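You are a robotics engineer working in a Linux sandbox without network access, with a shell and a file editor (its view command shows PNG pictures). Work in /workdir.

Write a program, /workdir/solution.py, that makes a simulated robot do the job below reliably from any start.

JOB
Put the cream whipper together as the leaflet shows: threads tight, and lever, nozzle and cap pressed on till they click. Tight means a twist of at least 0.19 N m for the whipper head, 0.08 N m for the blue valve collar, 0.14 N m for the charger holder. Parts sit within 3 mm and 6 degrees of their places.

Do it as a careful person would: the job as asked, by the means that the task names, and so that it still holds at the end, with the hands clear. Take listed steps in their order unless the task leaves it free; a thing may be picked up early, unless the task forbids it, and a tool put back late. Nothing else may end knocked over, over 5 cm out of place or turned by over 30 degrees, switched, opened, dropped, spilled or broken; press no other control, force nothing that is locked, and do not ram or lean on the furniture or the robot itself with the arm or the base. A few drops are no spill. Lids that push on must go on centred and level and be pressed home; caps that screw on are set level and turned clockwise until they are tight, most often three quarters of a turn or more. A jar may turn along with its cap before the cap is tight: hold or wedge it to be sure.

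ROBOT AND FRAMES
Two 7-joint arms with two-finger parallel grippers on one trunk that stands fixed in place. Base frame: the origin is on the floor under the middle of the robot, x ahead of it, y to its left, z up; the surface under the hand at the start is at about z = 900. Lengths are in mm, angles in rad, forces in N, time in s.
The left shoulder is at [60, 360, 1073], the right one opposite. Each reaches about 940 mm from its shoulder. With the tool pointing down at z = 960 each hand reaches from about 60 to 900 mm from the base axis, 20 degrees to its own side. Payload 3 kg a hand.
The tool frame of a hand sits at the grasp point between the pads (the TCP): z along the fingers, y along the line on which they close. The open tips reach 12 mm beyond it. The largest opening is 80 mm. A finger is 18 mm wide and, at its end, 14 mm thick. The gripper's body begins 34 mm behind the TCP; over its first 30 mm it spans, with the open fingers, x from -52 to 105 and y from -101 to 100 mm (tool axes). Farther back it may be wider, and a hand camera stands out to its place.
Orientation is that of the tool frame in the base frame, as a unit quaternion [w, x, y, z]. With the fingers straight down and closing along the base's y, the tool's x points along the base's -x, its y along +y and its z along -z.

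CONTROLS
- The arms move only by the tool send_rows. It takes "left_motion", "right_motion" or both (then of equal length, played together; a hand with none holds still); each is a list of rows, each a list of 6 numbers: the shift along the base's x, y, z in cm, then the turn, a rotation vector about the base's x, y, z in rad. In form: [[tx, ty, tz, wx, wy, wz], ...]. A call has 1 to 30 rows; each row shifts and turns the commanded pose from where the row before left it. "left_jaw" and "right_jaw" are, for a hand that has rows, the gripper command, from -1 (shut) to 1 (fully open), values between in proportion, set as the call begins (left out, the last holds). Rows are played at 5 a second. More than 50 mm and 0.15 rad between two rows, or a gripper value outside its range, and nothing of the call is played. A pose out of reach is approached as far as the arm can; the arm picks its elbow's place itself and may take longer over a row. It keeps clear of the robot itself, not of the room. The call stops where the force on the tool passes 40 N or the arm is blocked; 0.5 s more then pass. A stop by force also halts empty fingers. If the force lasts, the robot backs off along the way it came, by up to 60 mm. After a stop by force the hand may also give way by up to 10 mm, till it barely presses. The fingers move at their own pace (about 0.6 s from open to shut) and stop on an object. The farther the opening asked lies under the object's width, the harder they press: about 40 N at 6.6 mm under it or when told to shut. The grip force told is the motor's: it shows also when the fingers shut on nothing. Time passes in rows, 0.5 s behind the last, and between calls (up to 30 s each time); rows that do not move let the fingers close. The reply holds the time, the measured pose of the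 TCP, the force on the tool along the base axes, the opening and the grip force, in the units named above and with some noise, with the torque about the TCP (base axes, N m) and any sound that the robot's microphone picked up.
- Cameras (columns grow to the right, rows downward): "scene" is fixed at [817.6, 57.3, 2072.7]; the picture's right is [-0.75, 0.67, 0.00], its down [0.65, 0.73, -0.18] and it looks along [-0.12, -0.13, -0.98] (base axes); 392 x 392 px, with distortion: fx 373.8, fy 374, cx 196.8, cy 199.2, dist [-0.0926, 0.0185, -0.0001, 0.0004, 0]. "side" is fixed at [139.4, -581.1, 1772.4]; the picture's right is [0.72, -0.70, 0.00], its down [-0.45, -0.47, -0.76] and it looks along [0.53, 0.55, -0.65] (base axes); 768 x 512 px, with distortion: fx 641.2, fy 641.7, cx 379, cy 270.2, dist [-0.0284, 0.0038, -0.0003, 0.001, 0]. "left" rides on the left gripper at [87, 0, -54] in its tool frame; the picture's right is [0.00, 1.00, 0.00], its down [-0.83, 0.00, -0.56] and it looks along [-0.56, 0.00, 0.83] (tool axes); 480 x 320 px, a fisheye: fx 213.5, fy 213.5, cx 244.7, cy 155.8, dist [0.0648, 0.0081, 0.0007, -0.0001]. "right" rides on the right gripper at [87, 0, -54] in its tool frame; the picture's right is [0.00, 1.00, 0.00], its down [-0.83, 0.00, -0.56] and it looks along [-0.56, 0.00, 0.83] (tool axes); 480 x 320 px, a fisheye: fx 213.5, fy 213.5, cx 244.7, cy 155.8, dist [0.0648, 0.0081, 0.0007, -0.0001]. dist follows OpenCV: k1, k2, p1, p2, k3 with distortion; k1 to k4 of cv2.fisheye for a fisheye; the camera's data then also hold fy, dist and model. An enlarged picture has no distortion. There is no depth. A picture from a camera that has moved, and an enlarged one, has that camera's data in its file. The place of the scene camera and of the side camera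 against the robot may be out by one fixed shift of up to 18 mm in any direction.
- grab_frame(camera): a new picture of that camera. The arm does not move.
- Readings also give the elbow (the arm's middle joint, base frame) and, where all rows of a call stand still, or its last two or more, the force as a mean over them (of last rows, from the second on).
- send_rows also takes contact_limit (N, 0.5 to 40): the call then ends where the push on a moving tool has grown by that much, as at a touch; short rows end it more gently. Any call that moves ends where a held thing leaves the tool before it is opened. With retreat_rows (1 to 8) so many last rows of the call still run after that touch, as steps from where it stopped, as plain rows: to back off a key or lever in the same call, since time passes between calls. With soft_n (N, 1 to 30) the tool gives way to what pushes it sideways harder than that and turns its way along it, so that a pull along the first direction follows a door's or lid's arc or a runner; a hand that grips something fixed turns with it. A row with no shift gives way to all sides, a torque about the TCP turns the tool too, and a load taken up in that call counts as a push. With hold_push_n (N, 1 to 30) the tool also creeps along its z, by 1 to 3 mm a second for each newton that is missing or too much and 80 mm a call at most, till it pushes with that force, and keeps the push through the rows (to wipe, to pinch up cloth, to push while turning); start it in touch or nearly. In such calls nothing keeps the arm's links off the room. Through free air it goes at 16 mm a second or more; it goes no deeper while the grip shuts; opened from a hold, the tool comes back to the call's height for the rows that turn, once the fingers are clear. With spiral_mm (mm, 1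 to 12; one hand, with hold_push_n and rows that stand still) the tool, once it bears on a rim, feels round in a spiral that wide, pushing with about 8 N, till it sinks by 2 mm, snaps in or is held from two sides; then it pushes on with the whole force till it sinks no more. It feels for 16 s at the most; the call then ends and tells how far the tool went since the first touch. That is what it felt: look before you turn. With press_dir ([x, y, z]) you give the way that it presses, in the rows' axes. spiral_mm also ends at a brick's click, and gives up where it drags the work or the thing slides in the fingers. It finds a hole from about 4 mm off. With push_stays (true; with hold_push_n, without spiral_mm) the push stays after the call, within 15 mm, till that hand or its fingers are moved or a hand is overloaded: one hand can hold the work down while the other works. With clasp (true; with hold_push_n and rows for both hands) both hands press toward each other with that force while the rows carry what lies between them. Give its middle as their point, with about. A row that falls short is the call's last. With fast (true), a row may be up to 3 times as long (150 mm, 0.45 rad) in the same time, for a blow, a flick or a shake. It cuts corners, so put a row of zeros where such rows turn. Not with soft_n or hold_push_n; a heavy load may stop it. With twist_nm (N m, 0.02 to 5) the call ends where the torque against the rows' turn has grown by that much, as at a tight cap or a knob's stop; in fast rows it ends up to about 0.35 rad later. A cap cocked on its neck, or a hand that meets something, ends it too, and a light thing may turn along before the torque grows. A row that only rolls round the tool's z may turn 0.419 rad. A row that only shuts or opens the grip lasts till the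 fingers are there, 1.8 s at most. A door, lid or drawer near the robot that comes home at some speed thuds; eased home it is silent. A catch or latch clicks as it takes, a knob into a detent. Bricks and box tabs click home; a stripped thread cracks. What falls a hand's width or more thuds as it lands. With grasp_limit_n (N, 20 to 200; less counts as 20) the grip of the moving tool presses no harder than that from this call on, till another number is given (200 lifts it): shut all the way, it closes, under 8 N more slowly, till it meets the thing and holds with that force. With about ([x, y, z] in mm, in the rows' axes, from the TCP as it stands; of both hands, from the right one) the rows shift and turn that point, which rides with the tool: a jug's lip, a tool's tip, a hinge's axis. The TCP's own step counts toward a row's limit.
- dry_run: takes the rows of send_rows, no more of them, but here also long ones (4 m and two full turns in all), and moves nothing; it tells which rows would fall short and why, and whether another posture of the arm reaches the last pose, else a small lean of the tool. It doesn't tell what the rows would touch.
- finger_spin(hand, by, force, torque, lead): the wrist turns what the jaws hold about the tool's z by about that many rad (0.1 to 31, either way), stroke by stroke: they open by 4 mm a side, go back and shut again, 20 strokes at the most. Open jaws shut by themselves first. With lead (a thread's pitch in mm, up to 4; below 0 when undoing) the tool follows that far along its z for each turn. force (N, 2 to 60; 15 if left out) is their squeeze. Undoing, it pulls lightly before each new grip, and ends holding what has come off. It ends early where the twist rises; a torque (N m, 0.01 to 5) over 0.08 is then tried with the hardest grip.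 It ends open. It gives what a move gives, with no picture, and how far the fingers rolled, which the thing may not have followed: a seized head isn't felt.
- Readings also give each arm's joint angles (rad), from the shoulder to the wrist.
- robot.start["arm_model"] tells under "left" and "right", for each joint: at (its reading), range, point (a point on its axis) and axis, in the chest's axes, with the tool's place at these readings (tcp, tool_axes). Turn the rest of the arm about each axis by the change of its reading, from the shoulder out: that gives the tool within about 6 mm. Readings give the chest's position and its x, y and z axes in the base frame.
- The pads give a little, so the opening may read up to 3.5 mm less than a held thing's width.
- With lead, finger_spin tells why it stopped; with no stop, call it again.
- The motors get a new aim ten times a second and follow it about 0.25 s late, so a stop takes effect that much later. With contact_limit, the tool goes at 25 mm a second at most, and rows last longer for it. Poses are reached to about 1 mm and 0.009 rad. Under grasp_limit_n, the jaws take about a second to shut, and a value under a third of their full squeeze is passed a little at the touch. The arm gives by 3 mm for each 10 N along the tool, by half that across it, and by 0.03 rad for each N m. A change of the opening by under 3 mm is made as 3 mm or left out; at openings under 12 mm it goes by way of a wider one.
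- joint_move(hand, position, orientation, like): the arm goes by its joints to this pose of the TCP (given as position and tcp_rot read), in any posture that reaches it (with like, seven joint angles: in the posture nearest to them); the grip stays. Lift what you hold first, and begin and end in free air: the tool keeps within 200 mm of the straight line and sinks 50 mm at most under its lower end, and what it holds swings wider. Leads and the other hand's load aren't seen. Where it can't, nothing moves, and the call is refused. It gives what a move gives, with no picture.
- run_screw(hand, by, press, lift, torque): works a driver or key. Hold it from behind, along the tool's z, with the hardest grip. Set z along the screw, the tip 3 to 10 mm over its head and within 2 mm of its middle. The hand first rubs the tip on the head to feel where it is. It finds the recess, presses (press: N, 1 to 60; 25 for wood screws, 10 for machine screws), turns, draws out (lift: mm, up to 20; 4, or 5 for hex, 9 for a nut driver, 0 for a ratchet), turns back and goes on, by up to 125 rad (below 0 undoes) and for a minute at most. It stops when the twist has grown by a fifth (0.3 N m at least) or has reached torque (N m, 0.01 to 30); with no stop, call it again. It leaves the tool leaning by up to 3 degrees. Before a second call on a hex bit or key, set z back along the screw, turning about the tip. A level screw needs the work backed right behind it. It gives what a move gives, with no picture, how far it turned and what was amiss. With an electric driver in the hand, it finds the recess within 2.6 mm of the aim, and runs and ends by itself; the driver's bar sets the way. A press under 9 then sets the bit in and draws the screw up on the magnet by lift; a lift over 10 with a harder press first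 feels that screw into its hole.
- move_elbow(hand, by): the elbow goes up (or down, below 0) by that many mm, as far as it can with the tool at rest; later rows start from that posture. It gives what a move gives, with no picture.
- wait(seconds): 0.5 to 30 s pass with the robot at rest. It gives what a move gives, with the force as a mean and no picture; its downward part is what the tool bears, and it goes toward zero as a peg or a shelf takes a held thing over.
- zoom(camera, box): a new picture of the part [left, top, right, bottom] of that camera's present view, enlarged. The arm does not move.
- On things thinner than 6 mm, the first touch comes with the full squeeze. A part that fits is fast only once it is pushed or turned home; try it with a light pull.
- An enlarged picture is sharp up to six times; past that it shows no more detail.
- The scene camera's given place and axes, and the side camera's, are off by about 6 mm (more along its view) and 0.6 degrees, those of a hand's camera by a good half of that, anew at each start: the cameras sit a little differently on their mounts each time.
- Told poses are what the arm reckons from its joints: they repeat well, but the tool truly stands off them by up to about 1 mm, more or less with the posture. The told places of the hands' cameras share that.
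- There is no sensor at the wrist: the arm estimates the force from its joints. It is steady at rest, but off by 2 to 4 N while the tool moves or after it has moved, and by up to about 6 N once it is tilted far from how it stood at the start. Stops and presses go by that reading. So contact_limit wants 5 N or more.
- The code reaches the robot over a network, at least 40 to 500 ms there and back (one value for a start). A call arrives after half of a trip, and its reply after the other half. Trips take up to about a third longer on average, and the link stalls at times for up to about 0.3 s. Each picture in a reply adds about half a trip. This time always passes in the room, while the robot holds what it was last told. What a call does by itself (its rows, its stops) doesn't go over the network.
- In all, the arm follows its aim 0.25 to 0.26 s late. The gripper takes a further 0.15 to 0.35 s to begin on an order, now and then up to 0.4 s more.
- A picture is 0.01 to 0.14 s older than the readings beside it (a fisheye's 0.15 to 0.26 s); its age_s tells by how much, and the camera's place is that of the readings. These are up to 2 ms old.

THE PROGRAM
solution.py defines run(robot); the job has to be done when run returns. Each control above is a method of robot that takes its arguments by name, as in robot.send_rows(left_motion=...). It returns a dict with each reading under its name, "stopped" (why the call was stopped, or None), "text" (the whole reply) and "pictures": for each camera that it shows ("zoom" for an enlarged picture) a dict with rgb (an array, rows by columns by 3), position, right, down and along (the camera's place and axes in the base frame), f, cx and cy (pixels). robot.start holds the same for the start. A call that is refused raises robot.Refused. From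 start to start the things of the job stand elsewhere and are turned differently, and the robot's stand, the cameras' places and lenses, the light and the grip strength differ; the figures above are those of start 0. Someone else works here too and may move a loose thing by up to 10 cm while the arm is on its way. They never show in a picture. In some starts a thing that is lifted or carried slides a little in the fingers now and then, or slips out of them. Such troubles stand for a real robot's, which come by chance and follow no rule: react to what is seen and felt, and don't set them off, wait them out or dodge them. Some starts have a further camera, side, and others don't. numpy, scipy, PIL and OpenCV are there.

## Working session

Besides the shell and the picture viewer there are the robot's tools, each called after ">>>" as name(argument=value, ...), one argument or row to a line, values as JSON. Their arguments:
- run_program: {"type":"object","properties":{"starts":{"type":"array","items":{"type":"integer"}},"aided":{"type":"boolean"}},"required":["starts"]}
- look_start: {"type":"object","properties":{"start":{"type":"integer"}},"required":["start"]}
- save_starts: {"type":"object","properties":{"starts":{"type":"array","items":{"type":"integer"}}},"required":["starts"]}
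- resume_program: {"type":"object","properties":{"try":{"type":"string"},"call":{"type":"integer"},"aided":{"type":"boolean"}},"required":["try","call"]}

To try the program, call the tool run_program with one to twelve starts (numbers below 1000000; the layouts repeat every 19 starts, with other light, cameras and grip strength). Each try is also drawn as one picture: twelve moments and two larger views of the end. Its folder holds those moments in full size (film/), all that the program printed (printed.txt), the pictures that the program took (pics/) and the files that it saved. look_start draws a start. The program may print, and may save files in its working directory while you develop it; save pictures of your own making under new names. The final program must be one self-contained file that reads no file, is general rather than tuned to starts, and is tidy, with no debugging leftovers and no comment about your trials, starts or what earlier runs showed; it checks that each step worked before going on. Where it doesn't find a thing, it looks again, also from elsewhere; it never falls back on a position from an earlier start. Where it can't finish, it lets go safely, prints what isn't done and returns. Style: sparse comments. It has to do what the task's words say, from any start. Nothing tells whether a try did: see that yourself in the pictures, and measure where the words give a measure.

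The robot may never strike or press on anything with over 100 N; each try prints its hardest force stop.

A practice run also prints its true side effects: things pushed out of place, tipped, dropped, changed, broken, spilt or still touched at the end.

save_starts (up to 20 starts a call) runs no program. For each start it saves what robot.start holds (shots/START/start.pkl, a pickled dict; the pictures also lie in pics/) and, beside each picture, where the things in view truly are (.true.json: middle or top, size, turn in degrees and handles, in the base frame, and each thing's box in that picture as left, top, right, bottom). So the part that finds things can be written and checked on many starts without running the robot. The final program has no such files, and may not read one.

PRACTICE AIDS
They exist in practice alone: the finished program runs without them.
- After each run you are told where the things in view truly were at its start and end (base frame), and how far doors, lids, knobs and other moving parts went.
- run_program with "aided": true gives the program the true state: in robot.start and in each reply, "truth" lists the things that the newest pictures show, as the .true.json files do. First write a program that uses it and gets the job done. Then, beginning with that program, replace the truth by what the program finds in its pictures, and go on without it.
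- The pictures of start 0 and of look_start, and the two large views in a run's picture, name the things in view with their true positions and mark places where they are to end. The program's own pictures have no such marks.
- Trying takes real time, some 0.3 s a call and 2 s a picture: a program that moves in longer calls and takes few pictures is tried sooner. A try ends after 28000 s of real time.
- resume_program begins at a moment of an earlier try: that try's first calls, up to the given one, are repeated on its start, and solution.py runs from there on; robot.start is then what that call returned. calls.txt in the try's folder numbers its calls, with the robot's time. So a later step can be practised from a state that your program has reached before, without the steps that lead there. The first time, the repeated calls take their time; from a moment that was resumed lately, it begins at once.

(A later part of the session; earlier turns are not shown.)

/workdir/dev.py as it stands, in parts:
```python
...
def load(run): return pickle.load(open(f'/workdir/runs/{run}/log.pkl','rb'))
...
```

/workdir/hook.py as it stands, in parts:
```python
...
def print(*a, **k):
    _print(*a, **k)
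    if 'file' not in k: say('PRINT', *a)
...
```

```bash
cd /workdir && grep -h "twist\|VARIANT" runs/013_*/log.txt | grep -v PRINT | cut -c1-100; python - <<'E'
import pickle
L=pickle.load(open('/workdir/runs/013_start20/log.pkl','rb'))
for t in L[-1]['truth']: print(t)
E
```

```text
 158.6    twist 0.15 F 25 | head 586,14,1087 y174 t0 | bottle 586,14,964 y-10 t0
 162.6    twist 0.07 F 25 | head 586,14,1087 y172 t0 | bottle 586,14,964 y-12 t0
 167.0    twist 0.39 F 26 | head 586,14,1087 y171 t0 | bottle 586,14,964 y-13 t0
 294.8    twist 0.21 F 29 | collar 583,-1,1113 y7 t0 | bottle 585,14,964 y-12 t0
 298.7    twist 0.35 F 29 | collar 583,-1,1113 y7 t0 | bottle 585,14,964 y-12 t0
 548.6    twist 0.38 F 29 | holder 590,13,1113 y6 t0 | bottle 588,-1,964 y-11 t0
 552.8    twist 0.34 F 29 | holder 590,14,1113 y6 t0 | bottle 588,-1,964 y-11 t0
   0.0 VARIANT full grip
 175.6    twist 0.47 F 41 | head 582,-82,1087 y169 t0 | bottle 582,-82,964 y-11 t0
 180.3    twist 0.68 F 43 | head 582,-82,1087 y168 t0 | bottle 582,-82,964 y-12 t0
 318.7    twist 0.06 F 43 | collar 579,-97,1113 y19 t0 | bottle 582,-82,964 y-11 t0
 323.5    twist 0.03 F 43 | collar 579,-97,1113 y19 t0 | bottle 582,-82,964 y-11 t0
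 328.1    twist 0.06 F 43 | collar 579,-98,1113 y19 t0 | bottle 582,-82,964 y-11 t0
 332.8    twist 0.02 F 43 | collar 579,-98,1113 y19 t0 | bottle 582,-82,964 y-11 t0
 573.6    twist 0.45 F 42 | holder 586,-7,1113 y2 t0 | bottle 583,-22,964 y-11 t0
 578.0    twist 0.55 F 43 | holder 586,-7,1113 y2 t0 | bottle 583,-22,964 y-11 t0
   0.0 VARIANT full grip
 174.2    twist 0.46 F 45 | head 578,-30,1087 y172 t0 | bottle 578,-30,964 y-10 t0
 179.1    twist 0.53 F 45 | head 577,-30,1087 y171 t0 | bottle 578,-30,964 y-11 t0
 311.0    twist 0.37 F 45 | collar 576,-45,1113 y-18 t0 | bottle 578,-30,964 y-11 t0
 315.4    twist 0.36 F 45 | collar 576,-45,1113 y-18 t0 | bottle 578,-30,964 y-11 t0
 559.6    twist 0.43 F 44 | holder 581,15,1113 y6 t0 | bottle 579,1,964 y-10 t0
 563.8    twist 0.58 F 45 | holder 582,16,1113 y6 t0 | bottle 580,1,964 y-10 t0
   0.0 VARIANT full grip
 222.9    twist 0.51 F 22 | head 571,-80,1087 y176 t0 | bottle 571,-80,964 y-5 t0
 228.5    twist 0.31 F 24 | head 571,-80,1087 y172 t0 | bottle 571,-80,964 y-9 t0
 395.2    twist 0.17 F 24 | collar 569,-96,1113 y6 t0 | bottle 571,-80,964 y-9 t0
 401.7    twist 0.19 F 22 | collar 569,-96,1113 y6 t0 | bottle 571,-80,964 y-9 t0
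 689.7    twist 0.49 F 34 | holder 573,-20,1113 y6 t0 | bottle 570,-34,964 y-8 t0
 695.3    twist 0.42 F 33 | holder 573,-20,1113 y6 t0 | bottle 570,-35,964 y-8 t0
   0.0 VARIANT full grip
   0.0 VARIANT full grip
 209.1    twist 0.33 F 26 | head 627,-30,1087 y166 t0 | bottle 627,-30,964 y-11 t0
 214.9    twist 0.64 F 26 | head 627,-30,1087 y162 t0 | bottle 626,-30,964 y-16 t0
 377.8    twist 0.09 F 26 | collar 623,-29,1113 y-3 t0 | bottle 627,-14,964 y-15 t0
 382.5    twist 0.04 F 26 | collar 623,-29,1113 y-3 t0 | bottle 627,-14,964 y-15 t0
 179.4    twist 0.36 F 19 | head 574,-101,1087 y168 t0 | bottle 574,-101,964 y-9 t0
 184.4    twist 0.40 F 19 | head 575,-101,1087 y168 t0 | bottle 574,-101,964 y-10 t0
 330.0    twist 0.28 F 26 | collar 572,-100,1113 y3 t0 | bottle 575,-85,964 y-9 t0
 334.5    twist 0.32 F 26 | collar 572,-100,1113 y3 t0 | bottle 575,-85,964 y-9 t0
 565.6    twist 0.50 F 35 | holder 578,-70,1113 y1 t0 | bottle 575,-84,964 y-11 t0
 570.1    twist 0.51 F 35 | holder 578,-70,1113 y1 t0 | bottle 574,-84,964 y-11 t0
{'name': 'whipper bottle', 'centre': [583.0, -22.0, 1033.0], 'size': [60.0, 60.0, 138.0], 'yaw': -100.0, 'tilt': 0, 'foot_top_z': [964.0, 1102.0]}
{'name': 'red gasket', 'centre': [583.0, -22.0, 1099.0], 'size': [43.0, 43.0, 11.0], 'yaw': -103.0, 'tilt': 0, 'foot_top_z': [1094.0, 1105.0]}
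{'name': 'brass valve', 'centre': [580.0, -37.0, 1125.0], 'size': [12.0, 12.0, 26.0], 'yaw': -85.0, 'tilt': 0, 'foot_top_z': [1112.0, 1138.0]}
{'name': 'cream charger', 'centre': [586.0, -7.0, 1145.0], 'size': [18.0, 18.0, 66.0], 'yaw': -57.0, 'tilt': 0, 'foot_top_z': [1112.0, 1178.0]}
{'name': 'whipper head', 'centre': [583.0, -22.0, 1106.0], 'size': [58.0, 58.0, 37.0], 'yaw': 79.0, 'tilt': 0, 'foot_top_z': [1087.0, 1124.0]}
{'name': 'blue valve collar', 'centre': [580.0, -37.0, 1132.0], 'size': [25.0, 25.0, 38.0], 'yaw': -70.0, 'tilt': 0, 'foot_top_z': [1113.0, 1151.0]}
{'name': 'blue lever', 'centre': [620.0, -29.0, 1121.0], 'size': [14.0, 50.0, 16.0], 'yaw': 78.0, 'tilt': 0, 'foot_top_z': [1113.0, 1129.0]}
{'name': 'charger holder', 'centre': [586.0, -7.0, 1149.0], 'size': [26.0, 26.0, 72.0], 'yaw': -87.0, 'tilt': 0, 'foot_top_z': [1113.0, 1185.0]}
{'name': 'white nozzle', 'centre': [580.0, -37.0, 1163.0], 'size': [19.0, 19.0, 44.0], 'yaw': 22.0, 'tilt': 0, 'foot_top_z': [1141.0, 1185.0]}
{'name': 'red nozzle cap', 'centre': [580.0, -37.0, 1185.0], 'size': [19.0, 19.0, 16.0], 'yaw': -27.0, 'tilt': 0, 'foot_top_z': [1177.0, 1193.0]}
{'name': 'pastry board', 'centre': [685.0, -60.0, 938.0], 'size': [780.0, 310.0, 76.0], 'yaw': -90.0, 'tilt': 0, 'foot_top_z': [900.0, 976.0]}
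{'name': 'dial', 'centre': [890.0, 250.0, 948.0], 'moves': 'turns', 'axis': [0.0, 0.0, -1.0], 'pivot': [890.0, 250.0, 939.0], 'now': 0.0, 'shut_open': [0.0, 355.0]}
{'name': 'kitchen timer', 'centre': [890.0, 250.0, 917.0], 'size': [62.0, 62.0, 34.0], 'yaw': -90.0, 'tilt': 0, 'foot_top_z': [900.0, 934.0]}
{'name': 'kitchen scale', 'centre': [750.0, 420.0, 909.0], 'size': [170.0, 220.0, 18.0], 'yaw': -90.0, 'tilt': 0, 'foot_top_z': [900.0, 918.0]}
{'name': 'kitchen scale tare button', 'centre': [664.0, 365.0, 919.0], 'handles': [[664.0, 365.0, 921.0]], 'moves': 'slides', 'axis': [0.0, 0.0, -1.0], 'now': -0.0, 'shut_open': [0.0, 2.0]}
{'name': 'silicone spatula', 'centre': [590.0, 620.0, 906.0], 'size': [266.0, 54.0, 13.0], 'yaw': -90.0, 'tilt': 0, 'foot_top_z': [900.0, 913.0], 'handles': [[590.0, 669.0, 907.0]]}
{'name': 'lid', 'centre': [960.0, -50.0, 944.0], 'size': [100.0, 100.0, 10.0], 'yaw': -82.0, 'tilt': 0, 'foot_top_z': [939.0, 949.0]}
{'name': 'cream cheese tub', 'centre': [960.0, -50.0, 923.0], 'size': [92.0, 92.0, 45.0], 'yaw': -82.0, 'tilt': 0, 'foot_top_z': [900.0, 945.0]}
{'name': 'leaflet', 'centre': [995.0, -375.0, 1033.0], 'size': [420.0, 193.0, 265.0], 'yaw': -91.0, 'tilt': 0, 'foot_top_z': [900.0, 1165.0]}
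{'name': 'cocoa tin', 'centre': [1050.0, 120.0, 963.0], 'size': [78.0, 78.0, 126.0], 'yaw': -100.0, 'tilt': 0, 'foot_top_z': [900.0, 1026.0]}
{'name': 'honey jar', 'centre': [1050.0, 230.0, 948.0], 'size': [70.0, 70.0, 96.0], 'yaw': -90.0, 'tilt': 0, 'foot_top_z': [900.0, 996.0]}
```

```bash
cd /workdir && grep -n -B3 -A2 "^DROP\|^ *[0-9.]* DROP" runs/012_*/log.txt | cut -c6-230 | head -60; grep -il "drop\|thud" runs/011_*/log.txt runs/011_*/printed.txt runs/00*/printed.txt; ls runs/013_start20 runs/013_start20/film; head -c 1500 runs/013_start20/printed.txt
```

```text
012_start2/log.txt-79-open 256.3 [609.5, 3.1, 1126.5] yaw 176 F [2.8, 1.4, 1.2] Tz 0.13 o 20.1 0.1 | lever 623,3,1113 y86 t0
012_start2/log.txt-80-after 262.2 [586.2, 5.7, 1189.8] yaw 90 F [0.4, -1.0, -0.8] Tz -0.05 o 70.0 0.1 | lever 624,3,1113 y86 t0 | head 586,6,1087 y86 t0 | bottle 586,6,964 y-94 t0
012_start2/log.txt-81-picked 271.2 [744.6, -160.4, 1015.5] yaw -0 F [0.6, 0.2, 1.3] Tz 0.19 o 17.3 41.9 | charger 745,-160,964 y-90 t1
012_start2/log.txt:82:DROP 272.8 [ 745.  -160.4 1042. ]
012_start2/log.txt-83-dropped 275.3 [745.0, -160.4, 1042.1] yaw -0 F [0.8, 0.2, 0.0] Tz 0.19 o 0.0 31.0 | charger 745,-161,964 y-90 t0
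012_start2/log.txt-84-MOVED charger [ 745. -161.  964.] [ 741. -161.  963.]

012_start2/log.txt-120-after 405.5 [585.7, 5.3, 1214.9] yaw 0 F [1.3, 0.1, -0.1] Tz 0.01 o 70.4 0.2 | holder 587,21,1113 y-1 t0 | head 585,6,1087 y85 t0 | bottle 585,6,964 y-95 t0
012_start2/log.txt-121-picked 413.1 [614.3, -249.6, 990.8] yaw 0 F [1.4, 0.2, 1.6] Tz 0.21 o 17.3 41.8 | nozzle 615,-250,964 y-90 t0
012_start2/log.txt-122-up 416.2 [614.3, -250.0, 1221.9] yaw 0 F [1.1, -1.0, -1.1] Tz 0.17 o 17.3 41.9 | nozzle 615,-250,1195 y-90 t0
012_start2/log.txt:123:DROP 418.5 [ 592.   -78.1 1221.4]
012_start2/log.txt-124-n.py", line 172, in over3
012_start2/log.txt-125-    c.go(h,[*xy,c.cmd[h][0][2]],D(yaw)); c.go(h,[*xy,foot+dz],D(yaw)); c.show(h,'over',n)

012_start22/log.txt-40-open 113.6 [585.4, -44.0, 1116.2] yaw 16 F [1.1, 0.3, -1.4] Tz 0.14 o 69.8 0.0 | head 585,-44,1087 y85 t0
012_start22/log.txt-41-after 119.8 [584.8, -44.5, 1170.5] yaw -50 F [1.5, 1.7, -0.4] Tz 0.04 o 69.8 0.1 | head 585,-44,1087 y85 t0 | head 585,-44,1087 y85 t0 | bottle 585,-44,964 y-95 t0
012_start22/log.txt-42-picked 129.1 [600.0, 210.3, 990.7] yaw 0 F [1.9, 1.6, -0.5] Tz 0.09 o 10.9 24.2 | valve 600,210,964 y-90 t0
012_start22/log.txt:43:DROP 131.8 [ 600.5  210.1 1086.7]
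012_start22/log.txt-44-dropped 134.4 [600.5, 210.1, 1086.6] yaw 0 F [1.0, 2.4, -1.6] Tz 0.14 o 0.0 19.5 | valve 600,210,964 y-108 t0
012_start22/log.txt-45-picked 141.4 [599.8, 210.4, 990.8] yaw 0 F [1.0, 2.3, -0.3] Tz 0.03 o 10.9 23.9 | valve 600,210,964 y-106 t0
012_start22/log.txt:46:DROP 144.1 [ 599.9  210.1 1093.2]
012_start22/log.txt-47-dropped 146.7 [600.0, 210.1, 1093.1] yaw 0 F [1.1, 1.9, -2.0] Tz -0.1 o 0.0 18.8 | valve 603,213,965 y-86 t32
012_start22/log.txt-48-); c.go(h,[min(g[0],620),g[1],top+dz],D(yaw)); c.show(h,'up',n)

012_start7/log.txt-47-after 137.1 [586.2, -43.2, 1168.8] yaw -50 F [0.5, -1.5, 0.6] Tz 0.07 o 69.5 0.1 | head 585,-44,1087 y79 t0 | head 585,-44,1087 y79 t0 | bottle 585,-44,964 y-102 t0
012_start7/log.txt-48-picked 145.6 [600.4, 210.8, 990.4] yaw -0 F [0.4, -0.9, 0.6] Tz 0.02 o 11.0 25.2 | valve 600,210,964 y-90 t0
012_start7/log.txt-49-up 149.1 [600.4, 210.8, 1176.4] yaw -0 F [-0.3, -0.1, 0.5] Tz -0.08 o 11.0 25.1 | valve 600,210,1150 y-90 t0
012_start7/log.txt:50:DROP 151.3 [ 583.7  -41.4 1176.4]
012_start7/log.txt-51-n.py", line 172, in over3
012_start7/log.txt-52-    c.go(h,[*xy,c.cmd[h][0][2]],D(yaw)); c.go(h,[*xy,foot+dz],D(yaw)); c.show(h,'over',n)
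runs/011_start11/log.txt
runs/011_start12/log.txt
runs/011_start7/log.txt
runs/013_start20:
calls.txt
film
film.png
log.pkl
log.txt
pics
printed.txt
solution.py

runs/013_start20/film:
00_0s.png
01_36s.png
02_61s.png
03_100s.png
04_128s.png
05_180s.png
06_232s.png
07_326s.png
08_404s.png
09_562s.png
10_658s.png
11_734s.png
gasket: in place (+0.5 mm)
head: screwed on, twist 0.68 N m (+0.8 mm)
valve: in place (+0.5 mm)
collar: screwed on, twist 0.06 N m (+0.2 mm)
lever: clicked on (-0.4 mm)
charger: in place (+0.4 mm)
holder: screwed on, twist 0.55 N m (-0.0 mm)
nozzle: it slipped out of the fingers
nozzle: clicked on (-0.0 mm)
cap: clicked on (+0.1 mm)
The whipper is assembled.
```

```bash
cd /workdir && grep -n -i -B2 -A2 "drop\|thud" runs/011_start{11,12,7}/log.txt | cut -c6-200 | head -50; python - <<'E'
import json,glob
for s in (0,4,8,10):
    T=json.load(open(sorted(glob.glob(f'/workdir/shots/{s}/pics/*scene.true.json'))[0]))
    T=T if isinstance(T,list) else T.get('things',T)
    print(s,[(t['name'],[int(x) for x in t.get('centre',t.get('middle',[0]))]) for t in T if t['name'].split()[-1] not in 'gasket valve charger head collar lever holder nozzle cap'.split()])
E
```

```text
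011_start11/log.txt-75-near 260.4 [581.5, -18.1, 1164.4] yaw -86 F [0.1, 0.4, 0.3] Tz -0.08 o 12.5 24.6 | lever 580,-5,1149 y-176 t16 stopped in row 2 (right hand): force
011_start11/log.txt-76-spiral 277.5 [579.7, -17.7, 1164.2] yaw -87 F [0.9, -1.5, 8.4] Tz -0.14 o 12.5 24.7 | lever 579,-5,1149 y-177 t16 | bottle 584,-43,964 y-89 t0 the right tool went since the
011_start11/log.txt:77:open 279.6 [579.9, -17.9, 1164.3] yaw -87 F [0.3, -1.0, -0.6] Tz -0.13 o 19.5 0.0 | lever 535,71,964 y-27 t0 heard: thud
011_start11/log.txt-78-BAD 283.7 [584.5, -42.9, 1186.0] yaw -81 F [-0.7, -0.2, -0.1] Tz -0.14 o 70.0 0.1 right hand out of reach, approached as far as the arm can: row 1 (row 1: joint 7 at its en
011_start11/log.txt-79-             ~~~~~^^^^^^^^^^^^^^^^^^^^^^^^^^^^^^^

011_start12/log.txt-1-variant 4
011_start12/log.txt:2:DROP 9.3 [599.9 139.8 979.4]
011_start12/log.txt:3:dropped 12.1 [599.9, 139.8, 979.4] yaw -0 F [-1.4, -1.3, 0.8] Tz 0.1 o 26.0 4.1 | gasket 600,140,964 y-90 t0
011_start12/log.txt-4-picked 20.5 [600.3, 139.7, 979.5] yaw -0 F [-0.6, -0.5, 3.0] Tz 0.03 o 25.5 4.7 | gasket 600,140,964 y-90 t0
011_start12/log.txt-5-up 24.7 [599.9, 139.9, 1140.8] yaw -0 F [-0.8, 0.3, -0.1] Tz -0.06 o 25.5 4.1 | gasket 600,140,1125 y-90 t0

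011_start7/log.txt-91-spiral 323.3 [595.0, -36.7, 1201.0] yaw 91 F [0.7, -2.6, 1.3] Tz 0.07 o 25.1 25.6 | holder 593,-54,1134 y-8 t43 | bottle 584,-42,964 y-87 t1 the right tool went since the fi
011_start7/log.txt-92-turn 325.8 [595.9, -37.2, 1201.5] yaw 40 F [-0.6, -0.3, -0.2] Tz -0.01 o 26.2 7.4 | holder 580,-53,1138 y-59 t50 | bottle 584,-41,964 y-87 t1 stopped in row 5 (right hand): 
011_start7/log.txt:93:opened 329.6 [595.9, -37.1, 1201.4] yaw 100 F [0.1, 0.2, 1.4] Tz 0.1 o 34.1 0.1 | holder 52,-559,6 y8 t30 heard: thud, thud
011_start7/log.txt-94-air 330.6 [596.2, -37.4, 1201.2] yaw 96 F [0.7, 1.5, 0.9] Tz 0.07 o 34.1 0.1 | holder -126,-561,0 y-11 t90
011_start7/log.txt-95-shut 331.9 [596.1, -37.4, 1201.3] yaw 96 F [0.7, 1.5, 0.9] Tz 0.07 o 0.0 19.1 | holder -271,-532,-2 y-11 t90

011_start7/log.txt-108-over 394.6 [573.8, -54.0, 1211.6] yaw 47 F [-0.5, -0.5, 1.9] Tz 0.03 o 18.3 25.1 | cap 573,-53,1198 y-43 t0
011_start7/log.txt-109-near 397.7 [574.1, -54.3, 1172.9] yaw 47 F [0.9, 0.7, 1.0] Tz 0.18 o 18.3 25.0 | cap 573,-54,1159 y-43 t0 stopped in row 11 (right hand): force
011_start7/log.txt:110:spiral 414.9 [572.7, -56.4, 1172.8] yaw 47 F [1.8, 4.0, 6.4] Tz 0.01 o 18.3 25.3 | cap 572,-56,1159 y-43 t1 | bottle 584,-42,964 y-87 t0 the right tool went since the first
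011_start7/log.txt:111:open 416.6 [572.7, -56.7, 1172.6] yaw 47 F [1.0, 0.1, -0.4] Tz 0.0 o 30.4 0.1 | cap 689,-141,963 y12 t111 heard: thud
011_start7/log.txt-112-after 422.2 [584.7, -45.1, 1215.7] yaw 151 F [0.5, 0.4, 0.3] Tz 0.09 o 70.4 0.1 | cap 694,-141,963 y103 t90 | head 584,-42,1092 y-23 t0 | bottle 584,-42,964 y-87 t0
011_start7/log.txt-113-final 422.2 [584.7, -45.1, 1215.7] yaw 151 F [0.5, 0.4, 0.3] Tz 0.09 o 70.4 0.1 | gasket 584,-42,1094 y-87 t0
0 [('whipper bottle', [660, 40, 1033]), ('kitchen scale tare button', [664, 465, 919]), ('pastry board', [685, 40, 938]), ('dial', [890, 350, 948])]
4 [('whipper bottle', [710, -160, 1033]), ('pastry board', [735, -160, 938])]
8 [('whipper bottle', [660, -160, 1033])]
10 [('whipper bottle', [710, -10, 1033])]
```

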